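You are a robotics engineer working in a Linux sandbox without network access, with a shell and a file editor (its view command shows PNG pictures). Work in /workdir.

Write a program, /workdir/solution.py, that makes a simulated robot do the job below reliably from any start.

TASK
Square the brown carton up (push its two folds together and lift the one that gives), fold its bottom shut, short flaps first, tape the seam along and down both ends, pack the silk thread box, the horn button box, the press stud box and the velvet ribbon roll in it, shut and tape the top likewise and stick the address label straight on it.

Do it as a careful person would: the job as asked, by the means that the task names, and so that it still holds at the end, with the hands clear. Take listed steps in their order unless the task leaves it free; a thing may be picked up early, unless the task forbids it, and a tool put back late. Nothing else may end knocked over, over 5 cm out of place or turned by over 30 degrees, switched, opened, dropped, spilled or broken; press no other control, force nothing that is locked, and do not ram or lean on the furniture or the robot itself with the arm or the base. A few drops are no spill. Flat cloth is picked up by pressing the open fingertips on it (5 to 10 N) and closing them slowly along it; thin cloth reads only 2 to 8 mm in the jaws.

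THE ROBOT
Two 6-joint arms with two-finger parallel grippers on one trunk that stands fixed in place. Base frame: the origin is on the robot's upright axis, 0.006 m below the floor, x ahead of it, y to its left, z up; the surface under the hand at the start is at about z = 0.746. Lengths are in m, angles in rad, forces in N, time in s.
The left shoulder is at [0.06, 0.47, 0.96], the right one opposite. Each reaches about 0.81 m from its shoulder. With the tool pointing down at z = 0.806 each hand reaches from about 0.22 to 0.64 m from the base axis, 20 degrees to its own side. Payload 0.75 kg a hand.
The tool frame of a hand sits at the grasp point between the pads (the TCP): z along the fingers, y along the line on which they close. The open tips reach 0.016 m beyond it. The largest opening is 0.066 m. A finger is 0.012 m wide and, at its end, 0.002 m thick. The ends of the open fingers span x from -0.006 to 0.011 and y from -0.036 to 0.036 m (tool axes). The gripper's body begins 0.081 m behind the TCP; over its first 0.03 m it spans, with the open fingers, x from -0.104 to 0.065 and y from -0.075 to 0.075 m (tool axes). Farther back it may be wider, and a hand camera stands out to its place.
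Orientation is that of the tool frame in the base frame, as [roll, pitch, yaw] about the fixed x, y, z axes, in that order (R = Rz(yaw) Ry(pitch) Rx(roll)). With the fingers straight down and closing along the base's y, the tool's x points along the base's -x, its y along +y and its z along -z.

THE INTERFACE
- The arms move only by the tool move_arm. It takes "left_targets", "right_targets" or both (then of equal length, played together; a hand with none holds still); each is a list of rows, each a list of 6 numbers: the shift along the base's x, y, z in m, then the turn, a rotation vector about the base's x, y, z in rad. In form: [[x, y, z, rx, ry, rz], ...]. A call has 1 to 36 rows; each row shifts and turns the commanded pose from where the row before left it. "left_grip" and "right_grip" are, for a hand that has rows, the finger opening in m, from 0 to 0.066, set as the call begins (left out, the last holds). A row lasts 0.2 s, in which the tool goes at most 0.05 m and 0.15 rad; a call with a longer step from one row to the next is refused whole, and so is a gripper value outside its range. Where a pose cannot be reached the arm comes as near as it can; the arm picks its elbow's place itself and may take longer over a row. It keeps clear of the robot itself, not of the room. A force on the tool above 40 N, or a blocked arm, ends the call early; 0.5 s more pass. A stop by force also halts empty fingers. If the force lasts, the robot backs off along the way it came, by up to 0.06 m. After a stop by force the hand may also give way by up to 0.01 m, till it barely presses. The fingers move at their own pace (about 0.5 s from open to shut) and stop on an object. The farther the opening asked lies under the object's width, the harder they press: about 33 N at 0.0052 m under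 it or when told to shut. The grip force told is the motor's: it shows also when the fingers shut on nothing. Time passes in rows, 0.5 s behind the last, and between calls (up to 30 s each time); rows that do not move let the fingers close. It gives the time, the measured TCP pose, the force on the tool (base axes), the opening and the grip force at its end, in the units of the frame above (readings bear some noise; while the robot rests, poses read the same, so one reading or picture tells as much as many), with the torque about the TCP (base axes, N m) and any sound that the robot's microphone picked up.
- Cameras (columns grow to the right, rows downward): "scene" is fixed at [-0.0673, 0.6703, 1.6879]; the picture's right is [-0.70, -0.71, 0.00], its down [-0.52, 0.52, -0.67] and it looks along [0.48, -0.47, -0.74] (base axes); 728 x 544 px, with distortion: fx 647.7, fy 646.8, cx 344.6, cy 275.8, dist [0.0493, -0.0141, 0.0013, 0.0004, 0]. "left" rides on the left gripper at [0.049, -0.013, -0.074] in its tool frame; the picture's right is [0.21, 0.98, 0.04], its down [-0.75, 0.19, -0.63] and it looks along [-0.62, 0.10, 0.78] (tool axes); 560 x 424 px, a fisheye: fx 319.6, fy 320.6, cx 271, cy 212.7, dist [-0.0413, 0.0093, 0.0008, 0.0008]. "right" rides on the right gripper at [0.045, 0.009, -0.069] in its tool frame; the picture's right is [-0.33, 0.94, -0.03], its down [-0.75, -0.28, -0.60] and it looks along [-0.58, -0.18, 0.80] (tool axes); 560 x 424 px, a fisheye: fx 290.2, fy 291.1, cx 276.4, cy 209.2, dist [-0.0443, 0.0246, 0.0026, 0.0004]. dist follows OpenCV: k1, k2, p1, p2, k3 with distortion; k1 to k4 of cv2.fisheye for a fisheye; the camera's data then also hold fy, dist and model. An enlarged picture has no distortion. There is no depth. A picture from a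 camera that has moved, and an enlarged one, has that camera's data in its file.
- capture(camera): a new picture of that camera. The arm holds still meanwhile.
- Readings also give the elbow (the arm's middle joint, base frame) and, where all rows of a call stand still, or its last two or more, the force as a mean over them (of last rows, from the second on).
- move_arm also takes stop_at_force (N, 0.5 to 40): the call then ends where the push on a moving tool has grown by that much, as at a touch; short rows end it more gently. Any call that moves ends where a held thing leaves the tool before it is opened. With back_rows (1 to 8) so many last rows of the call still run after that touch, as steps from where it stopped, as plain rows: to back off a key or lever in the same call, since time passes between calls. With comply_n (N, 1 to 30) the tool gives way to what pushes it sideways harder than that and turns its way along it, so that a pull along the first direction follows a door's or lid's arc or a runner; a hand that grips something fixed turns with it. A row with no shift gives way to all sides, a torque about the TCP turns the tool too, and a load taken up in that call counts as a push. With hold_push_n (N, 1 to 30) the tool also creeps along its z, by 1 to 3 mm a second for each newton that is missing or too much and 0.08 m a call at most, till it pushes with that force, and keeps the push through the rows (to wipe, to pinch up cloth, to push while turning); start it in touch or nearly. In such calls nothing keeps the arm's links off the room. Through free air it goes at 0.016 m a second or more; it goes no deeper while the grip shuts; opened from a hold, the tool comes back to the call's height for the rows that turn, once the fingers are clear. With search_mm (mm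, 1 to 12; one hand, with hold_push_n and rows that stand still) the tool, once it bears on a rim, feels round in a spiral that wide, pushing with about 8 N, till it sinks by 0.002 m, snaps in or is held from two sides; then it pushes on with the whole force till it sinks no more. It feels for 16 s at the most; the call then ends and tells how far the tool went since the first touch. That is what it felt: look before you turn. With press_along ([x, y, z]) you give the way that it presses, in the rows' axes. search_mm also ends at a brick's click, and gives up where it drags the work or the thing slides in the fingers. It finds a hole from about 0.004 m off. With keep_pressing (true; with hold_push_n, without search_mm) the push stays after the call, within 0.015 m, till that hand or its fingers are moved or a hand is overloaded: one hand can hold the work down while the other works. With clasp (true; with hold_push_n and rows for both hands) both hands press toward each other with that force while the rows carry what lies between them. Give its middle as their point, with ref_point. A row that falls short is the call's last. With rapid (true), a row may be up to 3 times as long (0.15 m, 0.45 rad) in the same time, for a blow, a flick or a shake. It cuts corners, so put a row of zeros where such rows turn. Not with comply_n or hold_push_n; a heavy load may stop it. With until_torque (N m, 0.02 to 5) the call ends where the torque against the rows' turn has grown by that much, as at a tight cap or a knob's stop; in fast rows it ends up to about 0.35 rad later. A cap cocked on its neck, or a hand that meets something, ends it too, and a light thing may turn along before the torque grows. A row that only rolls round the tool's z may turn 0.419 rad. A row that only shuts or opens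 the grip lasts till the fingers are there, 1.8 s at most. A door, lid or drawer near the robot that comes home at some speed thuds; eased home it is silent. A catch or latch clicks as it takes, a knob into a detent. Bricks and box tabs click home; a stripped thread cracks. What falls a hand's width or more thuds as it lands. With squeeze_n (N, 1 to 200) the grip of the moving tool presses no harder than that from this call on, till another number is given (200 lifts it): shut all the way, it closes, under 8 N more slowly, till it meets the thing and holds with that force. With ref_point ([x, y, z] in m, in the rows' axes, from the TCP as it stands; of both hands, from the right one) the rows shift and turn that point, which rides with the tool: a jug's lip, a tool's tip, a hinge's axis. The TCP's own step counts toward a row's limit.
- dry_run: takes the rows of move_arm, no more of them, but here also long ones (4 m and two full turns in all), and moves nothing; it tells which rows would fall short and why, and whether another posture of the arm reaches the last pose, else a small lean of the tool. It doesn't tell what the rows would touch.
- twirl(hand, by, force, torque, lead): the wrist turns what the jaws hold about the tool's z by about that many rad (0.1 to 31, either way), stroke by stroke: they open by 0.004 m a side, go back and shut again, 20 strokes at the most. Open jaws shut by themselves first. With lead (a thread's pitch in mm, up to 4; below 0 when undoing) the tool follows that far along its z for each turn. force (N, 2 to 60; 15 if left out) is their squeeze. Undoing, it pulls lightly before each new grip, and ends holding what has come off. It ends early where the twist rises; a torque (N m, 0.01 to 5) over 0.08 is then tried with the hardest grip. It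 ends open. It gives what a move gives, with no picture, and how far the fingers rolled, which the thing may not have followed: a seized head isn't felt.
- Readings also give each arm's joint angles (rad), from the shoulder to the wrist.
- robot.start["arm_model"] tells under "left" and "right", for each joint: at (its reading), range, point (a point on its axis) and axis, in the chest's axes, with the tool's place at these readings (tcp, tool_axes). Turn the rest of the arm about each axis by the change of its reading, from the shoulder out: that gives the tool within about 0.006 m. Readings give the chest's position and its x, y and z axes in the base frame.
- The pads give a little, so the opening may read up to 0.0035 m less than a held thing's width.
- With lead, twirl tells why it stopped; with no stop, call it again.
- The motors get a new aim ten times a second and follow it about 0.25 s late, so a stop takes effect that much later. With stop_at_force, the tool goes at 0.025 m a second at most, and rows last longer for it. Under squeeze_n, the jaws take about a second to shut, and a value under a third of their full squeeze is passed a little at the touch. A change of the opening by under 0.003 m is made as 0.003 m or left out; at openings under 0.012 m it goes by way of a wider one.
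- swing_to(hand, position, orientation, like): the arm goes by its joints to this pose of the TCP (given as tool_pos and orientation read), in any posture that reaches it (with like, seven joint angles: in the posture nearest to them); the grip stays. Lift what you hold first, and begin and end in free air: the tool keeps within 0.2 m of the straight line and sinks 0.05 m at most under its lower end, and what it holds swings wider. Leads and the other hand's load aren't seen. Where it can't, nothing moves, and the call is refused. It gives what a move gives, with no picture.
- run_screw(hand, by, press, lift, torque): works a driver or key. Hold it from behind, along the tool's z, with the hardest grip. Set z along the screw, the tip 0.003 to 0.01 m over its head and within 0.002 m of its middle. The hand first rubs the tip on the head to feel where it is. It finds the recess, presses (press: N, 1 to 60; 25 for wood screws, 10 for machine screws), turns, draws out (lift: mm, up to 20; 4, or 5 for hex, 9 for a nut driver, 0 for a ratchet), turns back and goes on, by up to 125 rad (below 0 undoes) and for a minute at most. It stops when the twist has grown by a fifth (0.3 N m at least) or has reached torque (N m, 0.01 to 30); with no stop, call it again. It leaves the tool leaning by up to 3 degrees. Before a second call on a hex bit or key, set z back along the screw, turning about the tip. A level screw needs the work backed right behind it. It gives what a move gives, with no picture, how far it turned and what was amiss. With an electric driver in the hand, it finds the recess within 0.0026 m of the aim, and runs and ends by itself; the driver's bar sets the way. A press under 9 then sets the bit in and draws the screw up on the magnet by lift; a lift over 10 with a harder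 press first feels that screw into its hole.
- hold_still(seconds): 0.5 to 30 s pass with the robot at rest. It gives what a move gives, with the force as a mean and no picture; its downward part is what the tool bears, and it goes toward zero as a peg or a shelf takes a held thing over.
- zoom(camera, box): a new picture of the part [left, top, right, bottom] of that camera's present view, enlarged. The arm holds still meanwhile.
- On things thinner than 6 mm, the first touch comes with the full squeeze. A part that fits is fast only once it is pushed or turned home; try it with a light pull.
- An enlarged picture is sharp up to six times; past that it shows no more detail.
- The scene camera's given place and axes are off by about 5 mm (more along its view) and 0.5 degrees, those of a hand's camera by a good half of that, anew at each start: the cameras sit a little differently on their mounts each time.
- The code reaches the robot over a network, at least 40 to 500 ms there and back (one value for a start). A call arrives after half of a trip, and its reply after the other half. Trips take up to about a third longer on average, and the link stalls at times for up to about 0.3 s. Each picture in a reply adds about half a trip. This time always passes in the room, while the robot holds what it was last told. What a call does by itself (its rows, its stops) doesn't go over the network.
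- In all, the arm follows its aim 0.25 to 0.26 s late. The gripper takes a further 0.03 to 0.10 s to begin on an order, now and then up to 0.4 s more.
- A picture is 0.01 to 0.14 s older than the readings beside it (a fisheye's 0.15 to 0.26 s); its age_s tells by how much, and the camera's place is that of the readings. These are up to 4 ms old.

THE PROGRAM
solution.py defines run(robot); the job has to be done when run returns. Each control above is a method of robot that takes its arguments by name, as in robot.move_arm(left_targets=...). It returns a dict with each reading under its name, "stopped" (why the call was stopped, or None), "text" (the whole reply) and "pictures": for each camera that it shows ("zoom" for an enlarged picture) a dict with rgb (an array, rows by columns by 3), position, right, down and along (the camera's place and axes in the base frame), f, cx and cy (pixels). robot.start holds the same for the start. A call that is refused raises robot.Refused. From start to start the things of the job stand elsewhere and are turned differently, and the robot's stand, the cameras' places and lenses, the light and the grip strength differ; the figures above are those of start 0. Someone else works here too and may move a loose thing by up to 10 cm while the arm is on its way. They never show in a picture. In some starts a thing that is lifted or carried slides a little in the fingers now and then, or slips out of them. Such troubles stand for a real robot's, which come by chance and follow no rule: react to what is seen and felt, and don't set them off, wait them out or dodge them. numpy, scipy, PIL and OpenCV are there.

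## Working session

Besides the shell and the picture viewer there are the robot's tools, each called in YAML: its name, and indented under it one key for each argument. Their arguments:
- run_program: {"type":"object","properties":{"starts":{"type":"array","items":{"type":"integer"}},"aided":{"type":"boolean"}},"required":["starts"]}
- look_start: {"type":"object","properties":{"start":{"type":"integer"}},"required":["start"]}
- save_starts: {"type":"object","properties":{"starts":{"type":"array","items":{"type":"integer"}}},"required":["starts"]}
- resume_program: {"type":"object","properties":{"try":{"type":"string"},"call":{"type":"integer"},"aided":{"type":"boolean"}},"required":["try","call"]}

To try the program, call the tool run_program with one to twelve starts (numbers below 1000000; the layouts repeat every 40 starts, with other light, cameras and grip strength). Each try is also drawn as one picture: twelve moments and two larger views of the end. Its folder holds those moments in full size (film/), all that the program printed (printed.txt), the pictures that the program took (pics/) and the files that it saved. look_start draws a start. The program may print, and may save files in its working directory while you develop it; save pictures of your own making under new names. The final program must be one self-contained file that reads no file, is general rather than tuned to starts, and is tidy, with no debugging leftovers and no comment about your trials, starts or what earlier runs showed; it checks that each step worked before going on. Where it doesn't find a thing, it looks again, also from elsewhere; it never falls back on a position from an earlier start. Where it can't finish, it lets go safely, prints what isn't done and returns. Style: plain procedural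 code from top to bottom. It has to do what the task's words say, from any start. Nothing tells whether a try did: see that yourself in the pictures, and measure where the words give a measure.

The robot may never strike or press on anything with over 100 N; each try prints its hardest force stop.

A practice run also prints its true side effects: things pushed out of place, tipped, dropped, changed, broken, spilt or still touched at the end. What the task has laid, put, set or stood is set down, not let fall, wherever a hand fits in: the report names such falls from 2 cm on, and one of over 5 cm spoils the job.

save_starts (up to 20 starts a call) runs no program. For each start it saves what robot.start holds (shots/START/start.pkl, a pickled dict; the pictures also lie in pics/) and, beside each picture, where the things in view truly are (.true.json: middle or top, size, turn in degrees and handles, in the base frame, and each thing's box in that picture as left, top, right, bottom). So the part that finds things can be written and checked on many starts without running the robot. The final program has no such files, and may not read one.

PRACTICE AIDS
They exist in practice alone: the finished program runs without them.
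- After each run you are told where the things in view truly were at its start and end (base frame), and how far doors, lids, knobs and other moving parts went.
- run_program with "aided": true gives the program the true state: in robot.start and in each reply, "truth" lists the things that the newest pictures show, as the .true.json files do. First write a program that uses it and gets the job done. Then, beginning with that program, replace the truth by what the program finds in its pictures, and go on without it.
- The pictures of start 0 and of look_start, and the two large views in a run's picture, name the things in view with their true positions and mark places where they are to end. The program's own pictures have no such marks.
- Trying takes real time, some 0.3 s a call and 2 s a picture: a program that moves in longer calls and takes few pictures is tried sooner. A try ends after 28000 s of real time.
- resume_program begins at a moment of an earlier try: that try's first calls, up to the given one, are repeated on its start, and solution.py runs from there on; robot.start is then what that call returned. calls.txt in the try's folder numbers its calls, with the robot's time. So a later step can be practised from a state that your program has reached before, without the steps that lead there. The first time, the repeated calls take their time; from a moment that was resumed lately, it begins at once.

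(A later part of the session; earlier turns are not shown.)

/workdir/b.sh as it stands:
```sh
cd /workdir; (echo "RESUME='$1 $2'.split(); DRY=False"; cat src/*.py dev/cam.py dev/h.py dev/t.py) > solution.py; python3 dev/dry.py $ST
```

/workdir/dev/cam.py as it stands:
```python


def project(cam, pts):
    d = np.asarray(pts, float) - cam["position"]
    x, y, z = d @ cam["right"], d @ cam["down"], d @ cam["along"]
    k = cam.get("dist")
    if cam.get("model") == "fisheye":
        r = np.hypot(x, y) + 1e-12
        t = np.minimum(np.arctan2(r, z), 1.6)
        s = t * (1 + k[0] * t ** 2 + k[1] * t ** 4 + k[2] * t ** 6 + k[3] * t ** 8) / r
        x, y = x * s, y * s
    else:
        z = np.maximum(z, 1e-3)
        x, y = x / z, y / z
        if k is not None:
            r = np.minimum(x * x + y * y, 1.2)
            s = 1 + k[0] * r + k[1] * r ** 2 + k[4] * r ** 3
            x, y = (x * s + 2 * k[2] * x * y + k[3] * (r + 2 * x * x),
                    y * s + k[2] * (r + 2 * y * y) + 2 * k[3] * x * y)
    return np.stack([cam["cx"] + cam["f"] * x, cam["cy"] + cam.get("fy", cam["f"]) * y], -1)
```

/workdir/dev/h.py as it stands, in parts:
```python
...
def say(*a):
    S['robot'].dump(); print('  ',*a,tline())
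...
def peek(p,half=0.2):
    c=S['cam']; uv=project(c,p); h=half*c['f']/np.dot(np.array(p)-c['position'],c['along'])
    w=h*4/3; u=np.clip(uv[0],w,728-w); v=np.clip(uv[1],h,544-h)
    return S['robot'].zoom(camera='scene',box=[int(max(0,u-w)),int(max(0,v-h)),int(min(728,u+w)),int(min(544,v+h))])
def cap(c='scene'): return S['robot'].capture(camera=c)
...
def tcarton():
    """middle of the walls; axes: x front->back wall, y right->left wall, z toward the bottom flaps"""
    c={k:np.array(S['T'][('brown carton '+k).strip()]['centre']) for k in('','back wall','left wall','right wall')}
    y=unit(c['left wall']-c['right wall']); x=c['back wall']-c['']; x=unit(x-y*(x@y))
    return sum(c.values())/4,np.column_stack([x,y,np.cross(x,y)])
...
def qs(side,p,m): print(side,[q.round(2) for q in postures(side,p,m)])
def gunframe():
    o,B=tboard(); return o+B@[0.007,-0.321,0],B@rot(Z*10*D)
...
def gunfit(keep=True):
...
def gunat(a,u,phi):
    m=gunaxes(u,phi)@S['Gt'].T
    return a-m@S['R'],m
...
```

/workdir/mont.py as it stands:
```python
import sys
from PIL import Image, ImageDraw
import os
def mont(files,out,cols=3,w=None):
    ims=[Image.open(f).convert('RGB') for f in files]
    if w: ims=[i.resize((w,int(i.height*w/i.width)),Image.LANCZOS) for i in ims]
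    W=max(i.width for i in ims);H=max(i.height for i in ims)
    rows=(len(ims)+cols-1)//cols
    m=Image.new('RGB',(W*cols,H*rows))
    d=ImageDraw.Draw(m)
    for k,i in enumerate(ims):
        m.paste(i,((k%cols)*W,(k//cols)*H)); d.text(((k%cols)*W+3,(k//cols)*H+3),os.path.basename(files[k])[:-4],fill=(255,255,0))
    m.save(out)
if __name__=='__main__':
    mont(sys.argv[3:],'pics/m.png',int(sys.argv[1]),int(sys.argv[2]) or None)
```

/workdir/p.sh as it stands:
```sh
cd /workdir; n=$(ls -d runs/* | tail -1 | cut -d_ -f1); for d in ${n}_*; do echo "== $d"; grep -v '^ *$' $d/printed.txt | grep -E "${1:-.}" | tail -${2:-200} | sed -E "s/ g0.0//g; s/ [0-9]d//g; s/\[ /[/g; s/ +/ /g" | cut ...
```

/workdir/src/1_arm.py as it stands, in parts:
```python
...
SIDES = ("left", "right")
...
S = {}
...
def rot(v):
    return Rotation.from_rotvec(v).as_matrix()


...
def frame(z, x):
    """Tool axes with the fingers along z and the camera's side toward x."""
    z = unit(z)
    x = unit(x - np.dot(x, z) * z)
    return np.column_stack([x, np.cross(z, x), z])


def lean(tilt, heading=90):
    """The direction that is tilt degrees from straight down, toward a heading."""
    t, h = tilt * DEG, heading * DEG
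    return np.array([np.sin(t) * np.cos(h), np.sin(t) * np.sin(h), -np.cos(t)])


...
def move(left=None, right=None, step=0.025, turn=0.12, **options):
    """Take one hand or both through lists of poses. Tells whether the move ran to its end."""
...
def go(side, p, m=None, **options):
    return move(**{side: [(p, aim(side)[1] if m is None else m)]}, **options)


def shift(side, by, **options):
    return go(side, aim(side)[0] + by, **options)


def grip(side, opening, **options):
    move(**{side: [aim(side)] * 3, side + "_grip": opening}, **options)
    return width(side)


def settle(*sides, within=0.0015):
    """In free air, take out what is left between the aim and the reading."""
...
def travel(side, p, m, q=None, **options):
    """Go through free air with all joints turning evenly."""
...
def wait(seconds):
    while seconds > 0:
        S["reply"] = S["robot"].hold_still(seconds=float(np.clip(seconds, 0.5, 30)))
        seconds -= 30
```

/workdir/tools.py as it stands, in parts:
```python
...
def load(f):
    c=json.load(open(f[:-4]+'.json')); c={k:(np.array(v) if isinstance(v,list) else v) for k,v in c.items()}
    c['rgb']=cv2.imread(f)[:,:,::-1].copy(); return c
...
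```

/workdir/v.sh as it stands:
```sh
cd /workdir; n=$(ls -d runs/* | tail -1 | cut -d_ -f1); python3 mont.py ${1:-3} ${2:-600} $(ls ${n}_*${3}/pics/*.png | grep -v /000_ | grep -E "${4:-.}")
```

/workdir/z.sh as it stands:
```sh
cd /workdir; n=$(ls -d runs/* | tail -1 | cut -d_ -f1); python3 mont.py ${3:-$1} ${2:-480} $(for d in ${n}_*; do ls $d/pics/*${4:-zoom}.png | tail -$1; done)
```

View /workdir/pics/m.png

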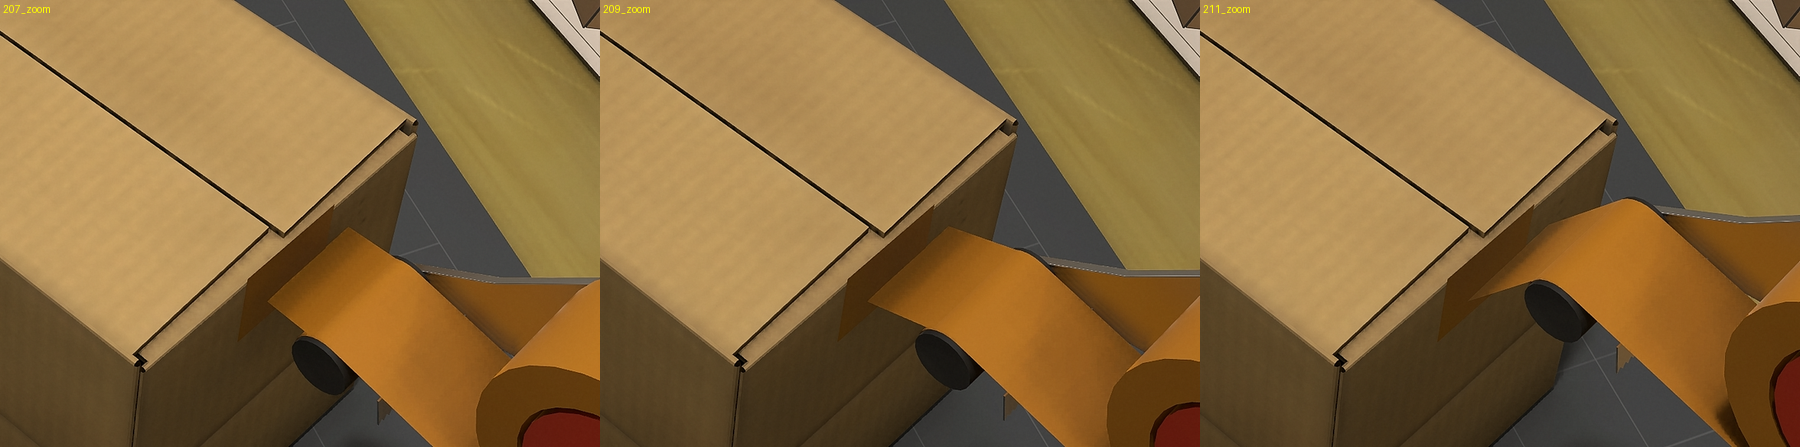

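```bash
cd /workdir && cat > dev/t.py <<'EOF'
def main(robot):
    c,K=tcarton(); K=rot(Z*23*D); x,y=K[:,0],K[:,1]; top=c+Z*0.0525; gunfit()
    at=lambda s,h,phi:gunat(top+y*s/1000+Z*h/1000-x*0.006,y,phi)
    if DRY:
      for a in [(-150,40,42),(-100,40,35),(-60,40,30),(-40,30,25),(-60,12,30),(-40,12,30),(0,12,30),(-40,12,10),(0,12,10),(-100,60,20),(-60,60,20)]: print(a,end=''); qs('right',*at(*a))
EOF
V=1 sh b.sh 046_start9 165
```

```text
(-150, 40, 42)right [array([-0.22,  0.02,  1.82,  1.06,  1.08,  2.44]), array([-0.22,  0.02,  1.82, -2.09, -1.08, -0.7 ])]
(-100, 40, 35)right [array([-0.02, -0.12,  1.89,  0.91,  0.9 ,  2.59]), array([-0.02, -0.12,  1.89, -2.23, -0.9 , -0.55])]
(-60, 40, 30)right [array([ 0.17, -0.2 ,  1.92,  0.72,  0.77,  2.81]), array([ 0.17, -0.2 ,  1.92, -2.42, -0.77, -0.34])]
(-40, 30, 25)right [array([ 0.32, -0.22,  1.92, -2.63, -0.68, -0.14])]
(-60, 12, 30)right [array([ 0.17, -0.18,  1.99,  0.8 ,  0.7 ,  2.71]), array([ 0.17, -0.18,  1.99, -2.35, -0.7 , -0.43])]
(-40, 12, 30)right [array([ 0.24, -0.19,  2.01,  0.75,  0.65,  2.78]), array([ 0.24, -0.19,  2.01, -2.39, -0.65, -0.36])]
(0, 12, 30)right [array([ 0.38, -0.2 ,  2.02,  0.64,  0.57,  2.96]), array([ 0.38, -0.2 ,  2.02, -2.5 , -0.57, -0.18])]
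(-40, 12, 10)right [array([ 0.58, -0.21,  1.87, -0.09,  0.67, -2.81])]
(0, 12, 10)right [array([ 0.71, -0.18,  1.84, -0.24,  0.69, -2.61]), array([ 0.71, -0.18,  1.84,  2.91, -0.69,  0.53])]
(-100, 60, 20)right [array([ 0.2 , -0.21,  1.77,  0.46,  0.85,  2.94]), array([ 0.2 , -0.21,  1.77, -2.68, -0.85, -0.2 ])]
(-60, 60, 20)right [array([ 0.34, -0.23,  1.79, -2.8 , -0.79, -0.03])]
END 165 509
```

```bash
cd /workdir && python3 -c "
import pickle
s=pickle.load(open('shots/9/start.pkl','rb'))
a=s['arm_model']['right']; print({k:(v if k!='joints' else [j['range'] for j in v]) for k,v in a.items()} if isinstance(a,dict) else a)" | cut -c1-600; cat > dev/t.py <<'EOF'
def main(robot):
    c,K=tcarton(); K=rot(Z*23*D); x,y=K[:,0],K[:,1]; top=c+Z*0.0525; gunfit()
    at=lambda s,h,phi:gunat(top+y*s/1000+Z*h/1000-x*0.006,y,phi)
    def to(*a,step=0.006): move(right=[at(*v) for v in a],step=step,turn=0.06); gunfit(False)
    to((-100,50,38),(-60,40,36)); cap('left')
    to((-20,26,34)); cap('left')
    to((-20,14,32)); cap('left')
    to((-20,4,32)); cap('left')
    to((0,4,32)); cap('left')
    to((0,40,32)); cap('left')
EOF
sh b.sh 046_start9 165
```

```text
{'at': [0.90949, 0.30823, 0.0, 1.2226, 0.00052, 1.62455, 0.90792], 'range': [[-3.05433, 3.05433], [-1.81514, 1.22173], [0.0, 0.0], [0.03491, 3.10669], [-3.05433, 3.05433], [-1.8326, 2.19911], [-3.05433, 3.05433]], 'point': [[0.06, -0.47, -0.0481], [0.06, -0.47, 0.0], [0.06, -0.47, 0.0], [0.1508, -0.3534, 0.2678], [0.2735, -0.1957, 0.2758], [0.3348, -0.1168, 0.2797], [0.3339, -0.1179, 0.175]], 'axis': [[0.0, 0.0, 1.0], [-0.7892, 0.6141, 0.0], [0.0, 0.0, 0.0], [-0.7892, 0.6141, 0.0], [0.6136, 0.7886, 0.0399], [-0.7892, 0.6141, 0.0004], [-0.0089, -0.0107, -0.9999]], 'slides': [False, False, False
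END 177 522
```

resume_program:
  try: "046_start9"
  call: 165
  aided: true

```text
start 9: the program ran to its end; ended at 521 s after 12 calls; force stops 0; side effects: swap carton back bottom is still touched; swap carton front bottom is still touched; swap gun is still touched; picture: runs/047_start9/film.png
truly, at the start (base frame, m): brown carton middle [0.449, -0.078, 0.745], turned -93.0 degrees; silk thread box middle [0.343, 0.147, 0.76], turned -145.0 degrees; brown carton inside top [0.405, -0.076, 0.821], turned -93.0 degrees; horn button box middle [0.376, 0.245, 0.759], turned 87.0 degrees; press stud box middle [0.566, 0.259, 0.757], turned 161.0 degrees; velvet ribbon roll middle [0.427, 0.128, 0.757], turned 50.0 degrees; address label middle [0.535, 0.143, 0.818], turned -93.0 degrees; label feeder middle [0.561, 0.142, 0.78], turned -93.0 degrees; brown carton front bottom flap middle [0.361, -0.074, 0.745], turned to 0.0 degrees (shut 90.0, open 0.0); brown carton left bottom flap middle [0.366, -0.044, 0.751], turned to 0.0 degrees (shut 90.0, open 0.0); brown carton back bottom flap middle [0.353, -0.223, 0.754], turned to 0.0 degrees (shut 90.0, open 0.0); brown carton left wall middle [0.451, -0.048, 0.751], turned to 2.0 degrees (shut 90.0, open 0.0); brown carton right bottom flap middle [0.356, -0.254, 0.747], turned to -0.0 degrees (shut 90.0, open 0.0); black project board middle [0.441, -0.153, 0.737], turned -93.0 degrees; brown carton back wall middle [0.442, -0.228, 0.754], turned to 178.0 degrees (shut 90.0, open 0.0); brown carton right wall middle [0.44, -0.258, 0.747], turned to 2.0 degrees (shut 90.0, open 0.0)
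truly, at the end (base frame, m): brown carton middle [0.331, -0.165, 0.869], turned -67.0 degrees; silk thread box middle [0.343, 0.147, 0.76], turned -145.0 degrees; brown carton inside top [0.402, -0.136, 0.914], turned -67.0 degrees; horn button box middle [0.376, 0.245, 0.759], turned 87.0 degrees; press stud box middle [0.566, 0.259, 0.757], turned 161.0 degrees; velvet ribbon roll middle [0.427, 0.128, 0.757], turned 50.0 degrees; address label middle [0.535, 0.143, 0.818], turned -93.0 degrees; brown carton left bottom flap middle [0.375, -0.075, 0.916], turned to 90.0 degrees (shut 90.0, open 0.0); brown carton left wall middle [0.362, -0.04, 0.869], turned to 87.7 degrees (shut 90.0, open 0.0); red tape gun middle [0.44, -0.25, 1.041], turned 118.0 degrees; brown carton back bottom flap middle [0.44, -0.126, 0.92], turned to 90.3 degrees (shut 90.0, open 0.0); brown carton front bottom flap middle [0.366, -0.15, 0.92], turned to 90.3 degrees (shut 90.0, open 0.0); brown carton back wall middle [0.475, -0.111, 0.869], turned to 92.3 degrees (shut 90.0, open 0.0); brown carton right bottom flap middle [0.431, -0.201, 0.916], turned to 90.0 degrees (shut 90.0, open 0.0); brown carton front top flap middle [0.332, -0.165, 0.781], turned to 1.0 degrees (shut 90.0, open 0.0); brown carton right wall middle [0.444, -0.237, 0.869], turned to 87.7 degrees (shut 90.0, open 0.0)
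truly, parts that move: brown carton front bottom flap turns from 90 (shut) to 0 (open) degrees: 0 at the start, 0 to 90.3 on the way, 90.3 at the end; brown carton left bottom flap turns from 90 (shut) to 0 (open) degrees: 0 at the start, 0 to 90 on the way, 90 at the end; brown carton back bottom flap turns from 90 (shut) to 0 (open) degrees: 0 at the start, 0 to 90.3 on the way, 90.3 at the end; brown carton left wall turns from 90 (shut) to 0 (open) degrees: 2 at the start, 2 to 87.8 on the way, 87.7 at the end; brown carton right bottom flap turns from 90 (shut) to 0 (open) degrees: -0 at the start, -0 to 90 on the way, 90 at the end; brown carton back wall turns from 90 (shut) to 0 (open) degrees: 178 at the start, 92.2 to 178 on the way, 92.3 at the end; brown carton right wall turns from 90 (shut) to 0 (open) degrees: 2 at the start, 2 to 87.8 on the way, 87.7 at the end; brown carton front top flap turns from 90 (shut) to 0 (open) degrees: 1 at the start, 1 to 1 on the way, 1 at the end
```

```bash
cd /workdir && sh p.sh; sh z.sh 6 500 3 left
```

```text
== runs/047_start9
 gun slip [0 2 2] roller in carton [ 1 -151 77] axis [-1. 0.01 -0. ] H 
166 R[478 -313 1070] e[-1 -2 -7] F[8 0 -3] g22.0 
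 gun slip [0 -1 0] roller in carton [-12 -62 82] axis [-1. -0.01 0.04] H 
168 R[460 -272 1061] e[-2 -2 -7] F[9 1 -3] g22.0 heard: snap 
 gun slip [2 -1 0] roller in carton [-14 -21 67] axis [-1. -0. 0.05] H 
170 R[458 -267 1060] e[-2 -1 0] F[8 0 1] g21.6 heard: rip 
 gun slip [1 -1 0] roller in carton [-10 -17 65] axis [-1. 0.01 0.04] H 
172 R[460 -265 1055] e[0 1 5] F[0 -1 8] g21.6 
 gun slip [1 -1 -1] roller in carton [-6 -11 65] axis [-1. 0.03 0.03] H 
174 R[451 -249 1057] e[-1 -1 7] F[7 0 3] g21.6 heard: rip 
 gun slip [1 -1 -1] roller in carton [-7 7 66] axis [-1. 0.03 0.03] H 
176 R[451 -248 1077] e[-1 0 -9] F[2 0 -9] g21.6 
 gun slip [1 -2 -1] roller in carton [-15 1 79] axis [-1. -0.01 0.05] H 
END 177 521
```

View /workdir/pics/m.png

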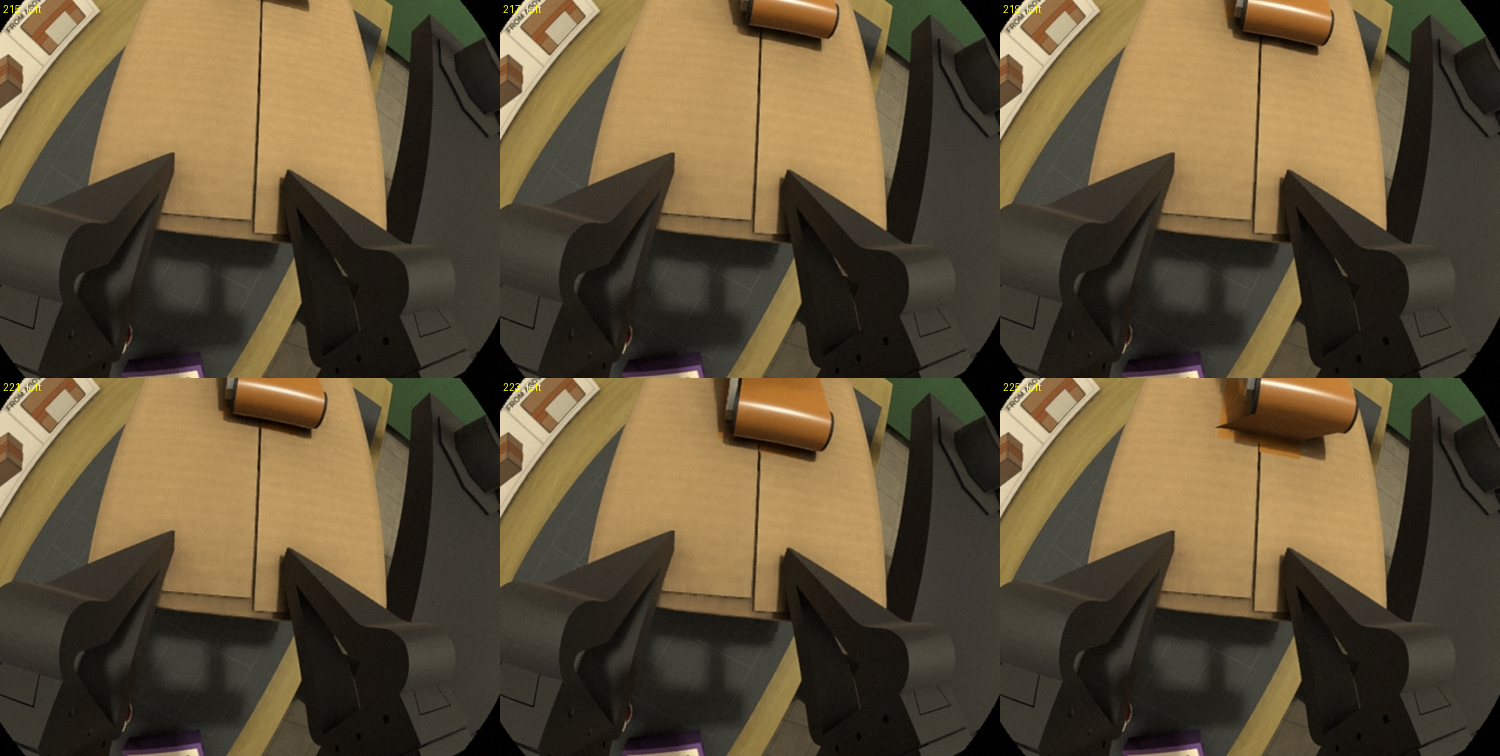

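```bash
cd /workdir && cat > dev/t.py <<'EOF'
def main(robot):
    c,K=tcarton(); K=rot(Z*23*D); x,y=K[:,0],K[:,1]; top=c+Z*0.0525
    at=lambda s,h,phi:gunat(top+y*s/1000+Z*h/1000+x*0.008,y,phi)
    def to(*a,step=0.006): move(right=[at(*v) for v in a],step=step,turn=0.06); gunfit(False)
    for h in (70,90,110,130,150): 
        to((0,h,38))
        if 'snap' in S['reply']['text']: break
    to((-200,100,45),(-250,0,45),step=0.02); peek(top-y*0.03,0.11)
EOF
sh b.sh 047_start9 177
```

```text
178 R[ 471 -254 1109] e[2 0 6] 1d F[ 2 0 -9] g21.6   
179 R[ 466 -256 1142] e[-3 -2 19] 2d F[ 2 0 -9] g21.6   
Traceback (most recent call last):
  File "/workdir/solution.py", line 293, in run
  File "/workdir/solution.py", line 354, in main
  File "/workdir/solution.py", line 352, in to
  File "/workdir/solution.py", line 152, in move
  File "/workdir/solution.py", line 130, in advance
  File "/workdir/solution.py", line 88, in posture
Trouble: the right hand can't reach [ 0.469 -0.254  1.143]

END 179 525
```

resume_program:
  try: "047_start9"
  call: 177
  aided: true

```text
start 9: the program ran to its end; ended at 524 s after 2 calls; force stops 0; side effects: swap carton back bottom is still touched; swap carton front bottom is still touched; swap gun is still touched; picture: runs/048_start9/film.png
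truly, at the start (base frame, m): brown carton middle [0.449, -0.078, 0.745], turned -93.0 degrees; silk thread box middle [0.343, 0.147, 0.76], turned -145.0 degrees; brown carton inside top [0.405, -0.076, 0.821], turned -93.0 degrees; horn button box middle [0.376, 0.245, 0.759], turned 87.0 degrees; press stud box middle [0.566, 0.259, 0.757], turned 161.0 degrees; velvet ribbon roll middle [0.427, 0.128, 0.757], turned 50.0 degrees; address label middle [0.535, 0.143, 0.818], turned -93.0 degrees; label feeder middle [0.561, 0.142, 0.78], turned -93.0 degrees; brown carton front bottom flap middle [0.361, -0.074, 0.745], turned to 0.0 degrees (shut 90.0, open 0.0); brown carton left bottom flap middle [0.366, -0.044, 0.751], turned to 0.0 degrees (shut 90.0, open 0.0); brown carton back bottom flap middle [0.353, -0.223, 0.754], turned to 0.0 degrees (shut 90.0, open 0.0); brown carton left wall middle [0.451, -0.048, 0.751], turned to 2.0 degrees (shut 90.0, open 0.0); brown carton right bottom flap middle [0.356, -0.254, 0.747], turned to -0.0 degrees (shut 90.0, open 0.0); black project board middle [0.441, -0.153, 0.737], turned -93.0 degrees; brown carton back wall middle [0.442, -0.228, 0.754], turned to 178.0 degrees (shut 90.0, open 0.0); brown carton right wall middle [0.44, -0.258, 0.747], turned to 2.0 degrees (shut 90.0, open 0.0)
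truly, at the end (base frame, m): brown carton middle [0.331, -0.165, 0.869], turned -67.0 degrees; silk thread box middle [0.343, 0.147, 0.76], turned -145.0 degrees; brown carton inside top [0.402, -0.136, 0.914], turned -67.0 degrees; horn button box middle [0.376, 0.245, 0.759], turned 87.0 degrees; press stud box middle [0.566, 0.259, 0.757], turned 161.0 degrees; velvet ribbon roll middle [0.427, 0.128, 0.757], turned 50.0 degrees; address label middle [0.535, 0.143, 0.818], turned -93.0 degrees; brown carton left bottom flap middle [0.375, -0.075, 0.916], turned to 90.0 degrees (shut 90.0, open 0.0); brown carton left wall middle [0.362, -0.04, 0.869], turned to 87.7 degrees (shut 90.0, open 0.0); red tape gun middle [0.457, -0.254, 1.08], turned 117.0 degrees; brown carton back bottom flap middle [0.44, -0.126, 0.92], turned to 90.3 degrees (shut 90.0, open 0.0); brown carton front bottom flap middle [0.366, -0.15, 0.92], turned to 90.3 degrees (shut 90.0, open 0.0); brown carton back wall middle [0.475, -0.111, 0.869], turned to 92.3 degrees (shut 90.0, open 0.0); brown carton front top flap middle [0.332, -0.165, 0.781], turned to 1.0 degrees (shut 90.0, open 0.0); brown carton right wall middle [0.444, -0.237, 0.869], turned to 87.7 degrees (shut 90.0, open 0.0); black project board middle [0.441, -0.153, 0.737], turned -93.0 degrees
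truly, parts that move: brown carton front bottom flap turns from 90 (shut) to 0 (open) degrees: 0 at the start, 0 to 90.3 on the way, 90.3 at the end; brown carton left bottom flap turns from 90 (shut) to 0 (open) degrees: 0 at the start, 0 to 90 on the way, 90 at the end; brown carton back bottom flap turns from 90 (shut) to 0 (open) degrees: 0 at the start, 0 to 90.3 on the way, 90.3 at the end; brown carton left wall turns from 90 (shut) to 0 (open) degrees: 2 at the start, 2 to 87.7 on the way, 87.7 at the end; brown carton right bottom flap turns from 90 (shut) to 0 (open) degrees: -0 at the start, -0 to 90 on the way, 90 at the end; brown carton back wall turns from 90 (shut) to 0 (open) degrees: 178 at the start, 92.3 to 178 on the way, 92.3 at the end; brown carton right wall turns from 90 (shut) to 0 (open) degrees: 2 at the start, 2 to 87.7 on the way, 87.7 at the end; brown carton front top flap turns from 90 (shut) to 0 (open) degrees: 1 at the start, 1 to 1 on the way, 1 at the end
```

```bash
cd /workdir && sh p.sh; sh z.sh 1 700
```

```text
== runs/048_start9
178 R[469 -255 1097] e[-1 -2 -6] F[-8 0 -7] g21.6 
 gun slip [1 -1 -1] roller in carton [ 2 1 114] axis [-1. -0.01 0.03] H 
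179 R[470 -256 1115] e[0 -2 -8] F[1 1 -9] g21.6 
 gun slip [1 -2 -1] roller in carton [ 0 0 132] axis [-1. -0.01 0.05] H 
Traceback (most recent call last):
 File "solution.py", line 293, in run
 File "solution.py", line 354, in main
 File "solution.py", line 352, in to
 File "solution.py", line 152, in move
 File "solution.py", line 130, in advance
 File "solution.py", line 88, in posture
<run_path>.Trouble: the right hand can't reach [0.469 -0.254 1.143]
END 179 524ls: cannot access 'runs/048_start9/pics/*zoom.png': No such file or directory
Traceback (most recent call last):
  File "/workdir/mont.py", line 15, in <module>
    mont(sys.argv[3:],'pics/m.png',int(sys.argv[1]),int(sys.argv[2]) or None)
    ~~~~^^^^^^^^^^^^^^^^^^^^^^^^^^^^^^^^^^^^^^^^^^^^^^^^^^^^^^^^^^^^^^^^^^^^^
  File "/workdir/mont.py", line 7, in mont
    W=max(i.width for i in ims);H=max(i.height for i in ims)
ValueError: max() iterable argument is empty
```

View /workdir/pics/m.png

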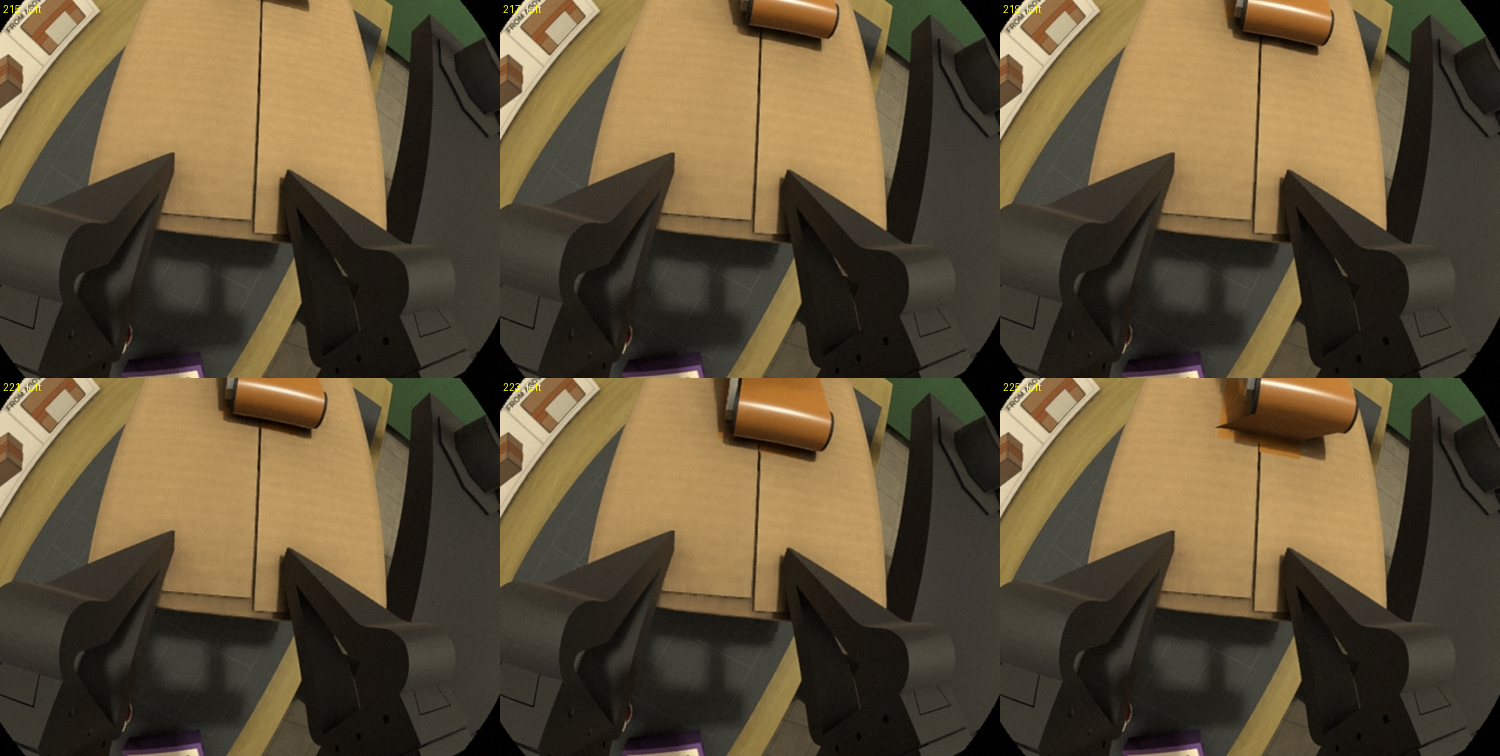

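```bash
cd /workdir && cat > dev/t.py <<'EOF'
def main(robot):
    c,K=tcarton(); K=rot(Z*23*D); x,y=K[:,0],K[:,1]; top=c+Z*0.0525
    at=lambda s,h,phi:gunat(top+y*s/1000+Z*h/1000+x*0.008,y,phi)
    def to(*a,step=0.006): move(right=[at(*v) for v in a],step=step,turn=0.06); gunfit(False)
    for s in (-30,-50,-70,-100,-130): 
        to((s,90,42))
        if 'snap' in S['reply']['text']: break
    to((-200,80,45),(-220,0,45),step=0.02); peek(top-y*0.03,0.11)
EOF
sh b.sh 048_start9 179; sed -i 's/^cd \/workdir; /cd \/workdir; rm -f pics\/m.png; /' z.sh v.sh
```

```text
END 186 536
```

resume_program:
  try: "048_start9"
  call: 179
  aided: true

```text
start 9: the program ran to its end; ended at 531 s after 4 calls; force stops 0; side effects: swap carton back bottom is still touched; swap carton front bottom is still touched; swap gun is still touched; picture: runs/049_start9/film.png
truly, at the start (base frame, m): brown carton middle [0.449, -0.078, 0.745], turned -93.0 degrees; silk thread box middle [0.343, 0.147, 0.76], turned -145.0 degrees; brown carton inside top [0.405, -0.076, 0.821], turned -93.0 degrees; horn button box middle [0.376, 0.245, 0.759], turned 87.0 degrees; press stud box middle [0.566, 0.259, 0.757], turned 161.0 degrees; velvet ribbon roll middle [0.427, 0.128, 0.757], turned 50.0 degrees; address label middle [0.535, 0.143, 0.818], turned -93.0 degrees; label feeder middle [0.561, 0.142, 0.78], turned -93.0 degrees; brown carton front bottom flap middle [0.361, -0.074, 0.745], turned to 0.0 degrees (shut 90.0, open 0.0); brown carton left bottom flap middle [0.366, -0.044, 0.751], turned to 0.0 degrees (shut 90.0, open 0.0); brown carton back bottom flap middle [0.353, -0.223, 0.754], turned to 0.0 degrees (shut 90.0, open 0.0);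 brown carton left wall middle [0.451, -0.048, 0.751], turned to 2.0 degrees (shut 90.0, open 0.0); brown carton right bottom flap middle [0.356, -0.254, 0.747], turned to -0.0 degrees (shut 90.0, open 0.0); black project board middle [0.441, -0.153, 0.737], turned -93.0 degrees; brown carton back wall middle [0.442, -0.228, 0.754], turned to 178.0 degrees (shut 90.0, open 0.0); brown carton right wall middle [0.44, -0.258, 0.747], turned to 2.0 degrees (shut 90.0, open 0.0)
truly, at the end (base frame, m): brown carton middle [0.331, -0.165, 0.869], turned -67.0 degrees; silk thread box middle [0.343, 0.147, 0.76], turned -145.0 degrees; brown carton inside top [0.402, -0.136, 0.914], turned -67.0 degrees; horn button box middle [0.376, 0.245, 0.759], turned 87.0 degrees; press stud box middle [0.566, 0.259, 0.757], turned 161.0 degrees; velvet ribbon roll middle [0.427, 0.128, 0.757], turned 50.0 degrees; address label middle [0.535, 0.143, 0.818], turned -93.0 degrees; brown carton left bottom flap middle [0.375, -0.075, 0.916], turned to 90.0 degrees (shut 90.0, open 0.0); brown carton left wall middle [0.362, -0.04, 0.869], turned to 87.7 degrees (shut 90.0, open 0.0); red tape gun middle [0.547, -0.461, 0.975], turned 115.0 degrees; brown carton back bottom flap middle [0.44, -0.126, 0.92], turned to 90.3 degrees (shut 90.0, open 0.0); brown carton front bottom flap middle [0.366, -0.15, 0.92], turned to 90.3 degrees (shut 90.0, open 0.0); brown carton back wall middle [0.475, -0.111, 0.869], turned to 92.3 degrees (shut 90.0, open 0.0); brown carton right bottom flap middle [0.431, -0.201, 0.916], turned to 90.0 degrees (shut 90.0, open 0.0); brown carton front top flap middle [0.332, -0.165, 0.781], turned to 1.0 degrees (shut 90.0, open 0.0); brown carton right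 wall middle [0.444, -0.237, 0.869], turned to 87.7 degrees (shut 90.0, open 0.0)
truly, parts that move: brown carton front bottom flap turns from 90 (shut) to 0 (open) degrees: 0 at the start, 0 to 90.3 on the way, 90.3 at the end; brown carton left bottom flap turns from 90 (shut) to 0 (open) degrees: 0 at the start, 0 to 90 on the way, 90 at the end; brown carton back bottom flap turns from 90 (shut) to 0 (open) degrees: 0 at the start, 0 to 90.3 on the way, 90.3 at the end; brown carton left wall turns from 90 (shut) to 0 (open) degrees: 2 at the start, 2 to 87.7 on the way, 87.7 at the end; brown carton right bottom flap turns from 90 (shut) to 0 (open) degrees: -0 at the start, -0 to 90 on the way, 90 at the end; brown carton back wall turns from 90 (shut) to 0 (open) degrees: 178 at the start, 92.3 to 178 on the way, 92.3 at the end; brown carton right wall turns from 90 (shut) to 0 (open) degrees: 2 at the start, 2 to 87.7 on the way, 87.7 at the end; brown carton front top flap turns from 90 (shut) to 0 (open) degrees: 1 at the start, 1 to 1 on the way, 1 at the end
```

```bash
cd /workdir && sh p.sh; sh z.sh 1 700
```

```text
== runs/049_start9
180 R[483 -288 1105] e[-1 0 -8] F[-2 1 -2] g21.6 
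 gun slip [0 -1 -1] roller in carton [ 1 -28 134] axis [-1. -0.02 0.03] H 
181 R[492 -308 1108] e[0 -1 -6] F[-8 1 -7] g21.6 heard: snap 
 gun slip [0 -1 -1] roller in carton [ 2 -49 136] axis [-1. -0.02 0.04] H 
182 R[560 -469 1009] e[-1 -1 -7] F[1 -1 -1] g21.6 
 gun slip [0 -1 0] roller in carton [ 4 -218 42] axis [-1. -0.03 0.02] H 
END 183 531
```

View /workdir/pics/m.png

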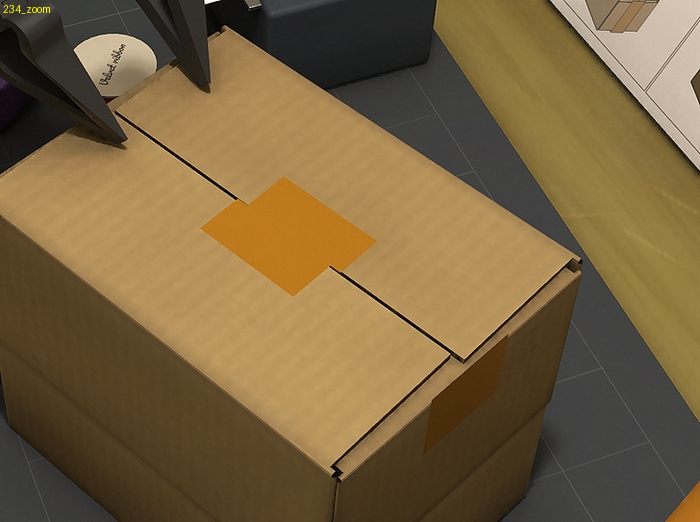

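```bash
cd /workdir && cat >> dev/h.py <<'EOF'
def putgun():
    g,G=gunframe(); m=G@S['Gt'].T; p=g+G@[0.141,-0.051,0.029]-m@S['R']
    travel('right',p+Z*0.15,m); go('right',p+Z*0.03); go('right',p,step=0.006); grip('right',0.05); shift('right',Z*0.12)
EOF
cat > dev/t.py <<'EOF'
def main(robot):
    putgun(); shift('left',Z*0.06); wait(5); cap()
    c,K=tcarton(); K=rot(Z*23*D); x,y=K[:,0],K[:,1]
    mL=K@frame(lean(75,-90),Z); mR=K@frame(lean(75,90),Z)
    def both(d,z,**k): move([(c+y*d/1000+Z*z/1000,mL)],[(c-y*d/1000+Z*z/1000,mR)],**k)
    shift('left',y*0.08); go('left',c+y*0.15,mL,left_grip=0.06); travel('right',c-y*0.15+Z*0.05,mR,right_grip=0.06)
    both(125,0); settle(*SIDES); both(108,0,step=0.005)
    for d in (102,96,90):
        both(d,0,step=0.004); both(d,20,step=0.006); wait(3); say(); both(d,0,step=0.006)
    peek(c,0.25)
EOF
sh b.sh 049_start9 183
```

```text
184 R[ 419 -488 929] e[-141 -20 -87] 169d F[ 1 -1 -1] g21.6   
185 R[ 406 -493 921] e[1 0 7] 1d F[ 1 -1 -1] g21.6   
186 R[ 406 -492 794] e[1 1 0] 0d F[ 1 -1 -1] g21.6   
Traceback (most recent call last):
  File "/workdir/solution.py", line 293, in run
  File "/workdir/solution.py", line 353, in main
  File "/workdir/solution.py", line 351, in putgun
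  File "/workdir/solution.py", line 168, in go
  File "/workdir/solution.py", line 152, in move
  File "/workdir/solution.py", line 130, in advance
  File "/workdir/solution.py", line 88, in posture
Trouble: the right hand can't reach [ 0.405 -0.493  0.774]

END 186 542
```

```bash
cd /workdir && python3 - <<'EOF'
s=open('dev/h.py').read()
s=s.replace("g,G=gunframe(); m=G@S['Gt'].T; p=g+G@[0.141,-0.051,0.029]-m@S['R']","g,G=gunframe(); m=G@frame(lean(30,0),-X); p=g+G@[-0.04,-0.017,0.014]")
open('dev/h.py','w').write(s)
EOF
sh b.sh 049_start9 183
```

```text
END 212 574
```

resume_program:
  try: "049_start9"
  call: 183
  aided: true

```text
start 9: the program ran to its end; ended at 589 s after 29 calls; force stops 1, the hardest at 40 N; side effects: swap carton right is still touched; swap carton left is still touched; picture: runs/050_start9/film.png
truly, at the start (base frame, m): brown carton middle [0.449, -0.078, 0.745], turned -93.0 degrees; silk thread box middle [0.343, 0.147, 0.76], turned -145.0 degrees; brown carton inside top [0.405, -0.076, 0.821], turned -93.0 degrees; horn button box middle [0.376, 0.245, 0.759], turned 87.0 degrees; press stud box middle [0.566, 0.259, 0.757], turned 161.0 degrees; velvet ribbon roll middle [0.427, 0.128, 0.757], turned 50.0 degrees; address label middle [0.535, 0.143, 0.818], turned -93.0 degrees; label feeder middle [0.561, 0.142, 0.78], turned -93.0 degrees; brown carton front bottom flap middle [0.361, -0.074, 0.745], turned to 0.0 degrees (shut 90.0, open 0.0); brown carton left bottom flap middle [0.366, -0.044, 0.751], turned to 0.0 degrees (shut 90.0, open 0.0); brown carton back bottom flap middle [0.353, -0.223, 0.754], turned to 0.0 degrees (shut 90.0, open 0.0); brown carton left wall middle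 [0.451, -0.048, 0.751], turned to 2.0 degrees (shut 90.0, open 0.0); brown carton right bottom flap middle [0.356, -0.254, 0.747], turned to -0.0 degrees (shut 90.0, open 0.0); black project board middle [0.441, -0.153, 0.737], turned -93.0 degrees; brown carton back wall middle [0.442, -0.228, 0.754], turned to 178.0 degrees (shut 90.0, open 0.0); brown carton right wall middle [0.44, -0.258, 0.747], turned to 2.0 degrees (shut 90.0, open 0.0)
truly, at the end (base frame, m): brown carton middle [0.345, -0.182, 0.874], turned -65.0 degrees; silk thread box middle [0.343, 0.147, 0.76], turned -145.0 degrees; brown carton inside top [0.413, -0.147, 0.918], turned -65.0 degrees; horn button box middle [0.376, 0.245, 0.759], turned 87.0 degrees; press stud box middle [0.566, 0.259, 0.757], turned 161.0 degrees; velvet ribbon roll middle [0.427, 0.128, 0.757], turned 50.0 degrees; address label middle [0.535, 0.143, 0.818], turned -93.0 degrees; brown carton left wall middle [0.37, -0.055, 0.869], turned to 87.7 degrees (shut 90.0, open 0.0); brown carton right wall middle [0.461, -0.248, 0.879], turned to 87.7 degrees (shut 90.0, open 0.0); brown carton right bottom flap middle [0.445, -0.211, 0.924], turned to 90.0 degrees (shut 90.0, open 0.0); brown carton left bottom flap middle [0.384, -0.088, 0.918], turned to 89.9 degrees (shut 90.0, open 0.0); brown carton right top flap middle [0.463, -0.251, 0.794], turned to -0.0 degrees (shut 90.0, open 0.0); brown carton back bottom flap middle [0.451, -0.135, 0.924], turned to 90.3 degrees (shut 90.0, open 0.0); brown carton front bottom flap middle [0.378, -0.163, 0.924], turned to 90.3 degrees (shut 90.0, open 0.0); brown carton back wall middle [0.486, -0.121, 0.874], turned to 92.3 degrees (shut 90.0, open 0.0); brown carton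 front top flap middle [0.346, -0.185, 0.785], turned to -0.0 degrees (shut 90.0, open 0.0)
truly, parts that move: brown carton front bottom flap turns from 90 (shut) to 0 (open) degrees: 0 at the start, 0 to 90.3 on the way, 90.3 at the end; brown carton left bottom flap turns from 90 (shut) to 0 (open) degrees: 0 at the start, 0 to 90 on the way, 89.9 at the end; brown carton back bottom flap turns from 90 (shut) to 0 (open) degrees: 0 at the start, 0 to 90.3 on the way, 90.3 at the end; brown carton left wall turns from 90 (shut) to 0 (open) degrees: 2 at the start, 2 to 87.8 on the way, 87.7 at the end; brown carton right bottom flap turns from 90 (shut) to 0 (open) degrees: -0 at the start, -0 to 90 on the way, 90 at the end; brown carton back wall turns from 90 (shut) to 0 (open) degrees: 178 at the start, 92.3 to 178 on the way, 92.3 at the end; brown carton right wall turns from 90 (shut) to 0 (open) degrees: 2 at the start, 2 to 87.7 on the way, 87.7 at the end; brown carton front top flap turns from 90 (shut) to 0 (open) degrees: 1 at the start, -0 to 1 on the way, -0 at the end
```

```bash
cd /workdir && sh p.sh; sh z.sh 1 600
```

```text
== runs/050_start9
184 R[391 -495 902] e[-3 1 -5] F[7 -2 -5] g21.6 
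185 R[393 -492 787] e[0 3 0] F[0 0 0] g22.0 
186 R[393 -495 758] e[0 1 1] F[-3 1 7] g21.6 
187 R[393 -495 758] e[0 1 1] F[-1 0 0] g49.7 
188 R[393 -491 876] e[0 5 -1] F[0 0 -6] g49.7 
189 L[377 -57 968] e[-1 1 -2] F[0 0 -5] g50.0 
192 L[347 15 969] e[0 -1 0] F[5 -8 -1] g50.0 
193 L[344 2 866] e[0 1 -3] F[2 -1 3] g60.1 
194 R[462 -276 918] e[1 0 -1] F[-8 0 2] g59.8 
195 L[355 -21 867] e[0 2 -2] F[-4 6 3] g60.1 R[451 -252 868] e[-1 1 -1] F[1 -1 2] g59.8 
196 L[353 -23 866] e[-1 -1 -3] F[0 2 -6] g60.1 
197 L[354 -24 872] e[0 -1 3] F[2 -4 -5] g60.1 R[453 -252 870] e[1 1 1] F[-9 0 3] g59.8 
198 L[357 -22 873] e[3 0 4] F[0 -1 2] g60.1 R[452 -254 868] e[0 -1 -1] F[6 0 -1] g59.8 
199 L[362 -38 870] e[2 0 1] F[-4 7 3] g60.1 R[445 -239 869] e[0 -2 0] F[10 0 -5] g59.8 | W87.7 c[333,-170,869] y-67 t90 BB=90 FB=90 LB=90 RB=90 
200 L[364 -42 870] e[1 2 1] F[-9 16 6] g60.1 R[446 -241 869] e[4 -9 0] F[12 -9 -5] g59.8 | W87.7 c[335,-173,869] y-67 t90 BB=90 FB=90 LB=90 RB=90 
201 L[362 -41 881] e[-1 3 -8] F[3 -1 -8] g60.1 R[445 -239 889] e[2 -7 0] F[9 -4 -5] g59.8 | W87.7 c[333,-173,885] y-66 t90 BB=90 FB=90 LB=90 RB=90 
203 L[364 -44 871] e[0 0 2] F[-8 15 6] g60.1 R[448 -242 871] e[5 -10 2] F[-3 -11 4] g59.8 | W87.7 c[336,-176,870] y-66 t90 BB=90 FB=90 LB=90 RB=90 
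204 L[367 -46 871] e[1 3 2] F[-15 28 9] g60.1 R[451 -245 869] e[11 -18 0] F[16 -18 -5] g59.4 | W87.7 c[339,-178,869] y-66 t90 BB=90 FB=90 LB=90 RB=90 
205 L[366 -43 872] e[0 6 -17] F[1 4 -10] g60.1 R[448 -241 890] e[8 -15 1] F[12 -11 -4] g59.8 | W87.7 c[337,-176,880] y-66 t90 BB=90 FB=90 LB=90 RB=90 
207 L[366 -47 871] e[1 2 2] F[-10 22 9] g60.1 R[452 -244 872] e[11 -18 3] F[2 -19 6] g59.4 | W87.7 c[339,-179,871] y-66 t90 BB=90 FB=90 LB=90 RB=90 
208 L[368 -50 870] e[0 0 0] F[1 1 0] g59.8 R[454 -248 869] e[0 0 0] F[0 -2 0] g59.8 stopped in row 2 (left hand): the force on the tool passed its limit at 40 N (the readings are from after the stop);
209 L[369 -48 876] e[2 7 -13] F[-6 18 -11] g60.1 R[456 -244 898] e[18 -24 9] F[15 -20 -1] g59.4 | W87.7 c[342,-181,888] y-65 t92 BB=90 FB=90 LB=90 RB=90 
211 L[370 -49 871] e[2 6 2] F[-12 27 6] g60.1 R[459 -245 880] e[21 -25 11] F[3 -25 5] g59.4 | W87.7 c[345,-182,874] y-65 t90 BB=90 FB=90 LB=90 RB=90 
END 212 589
```

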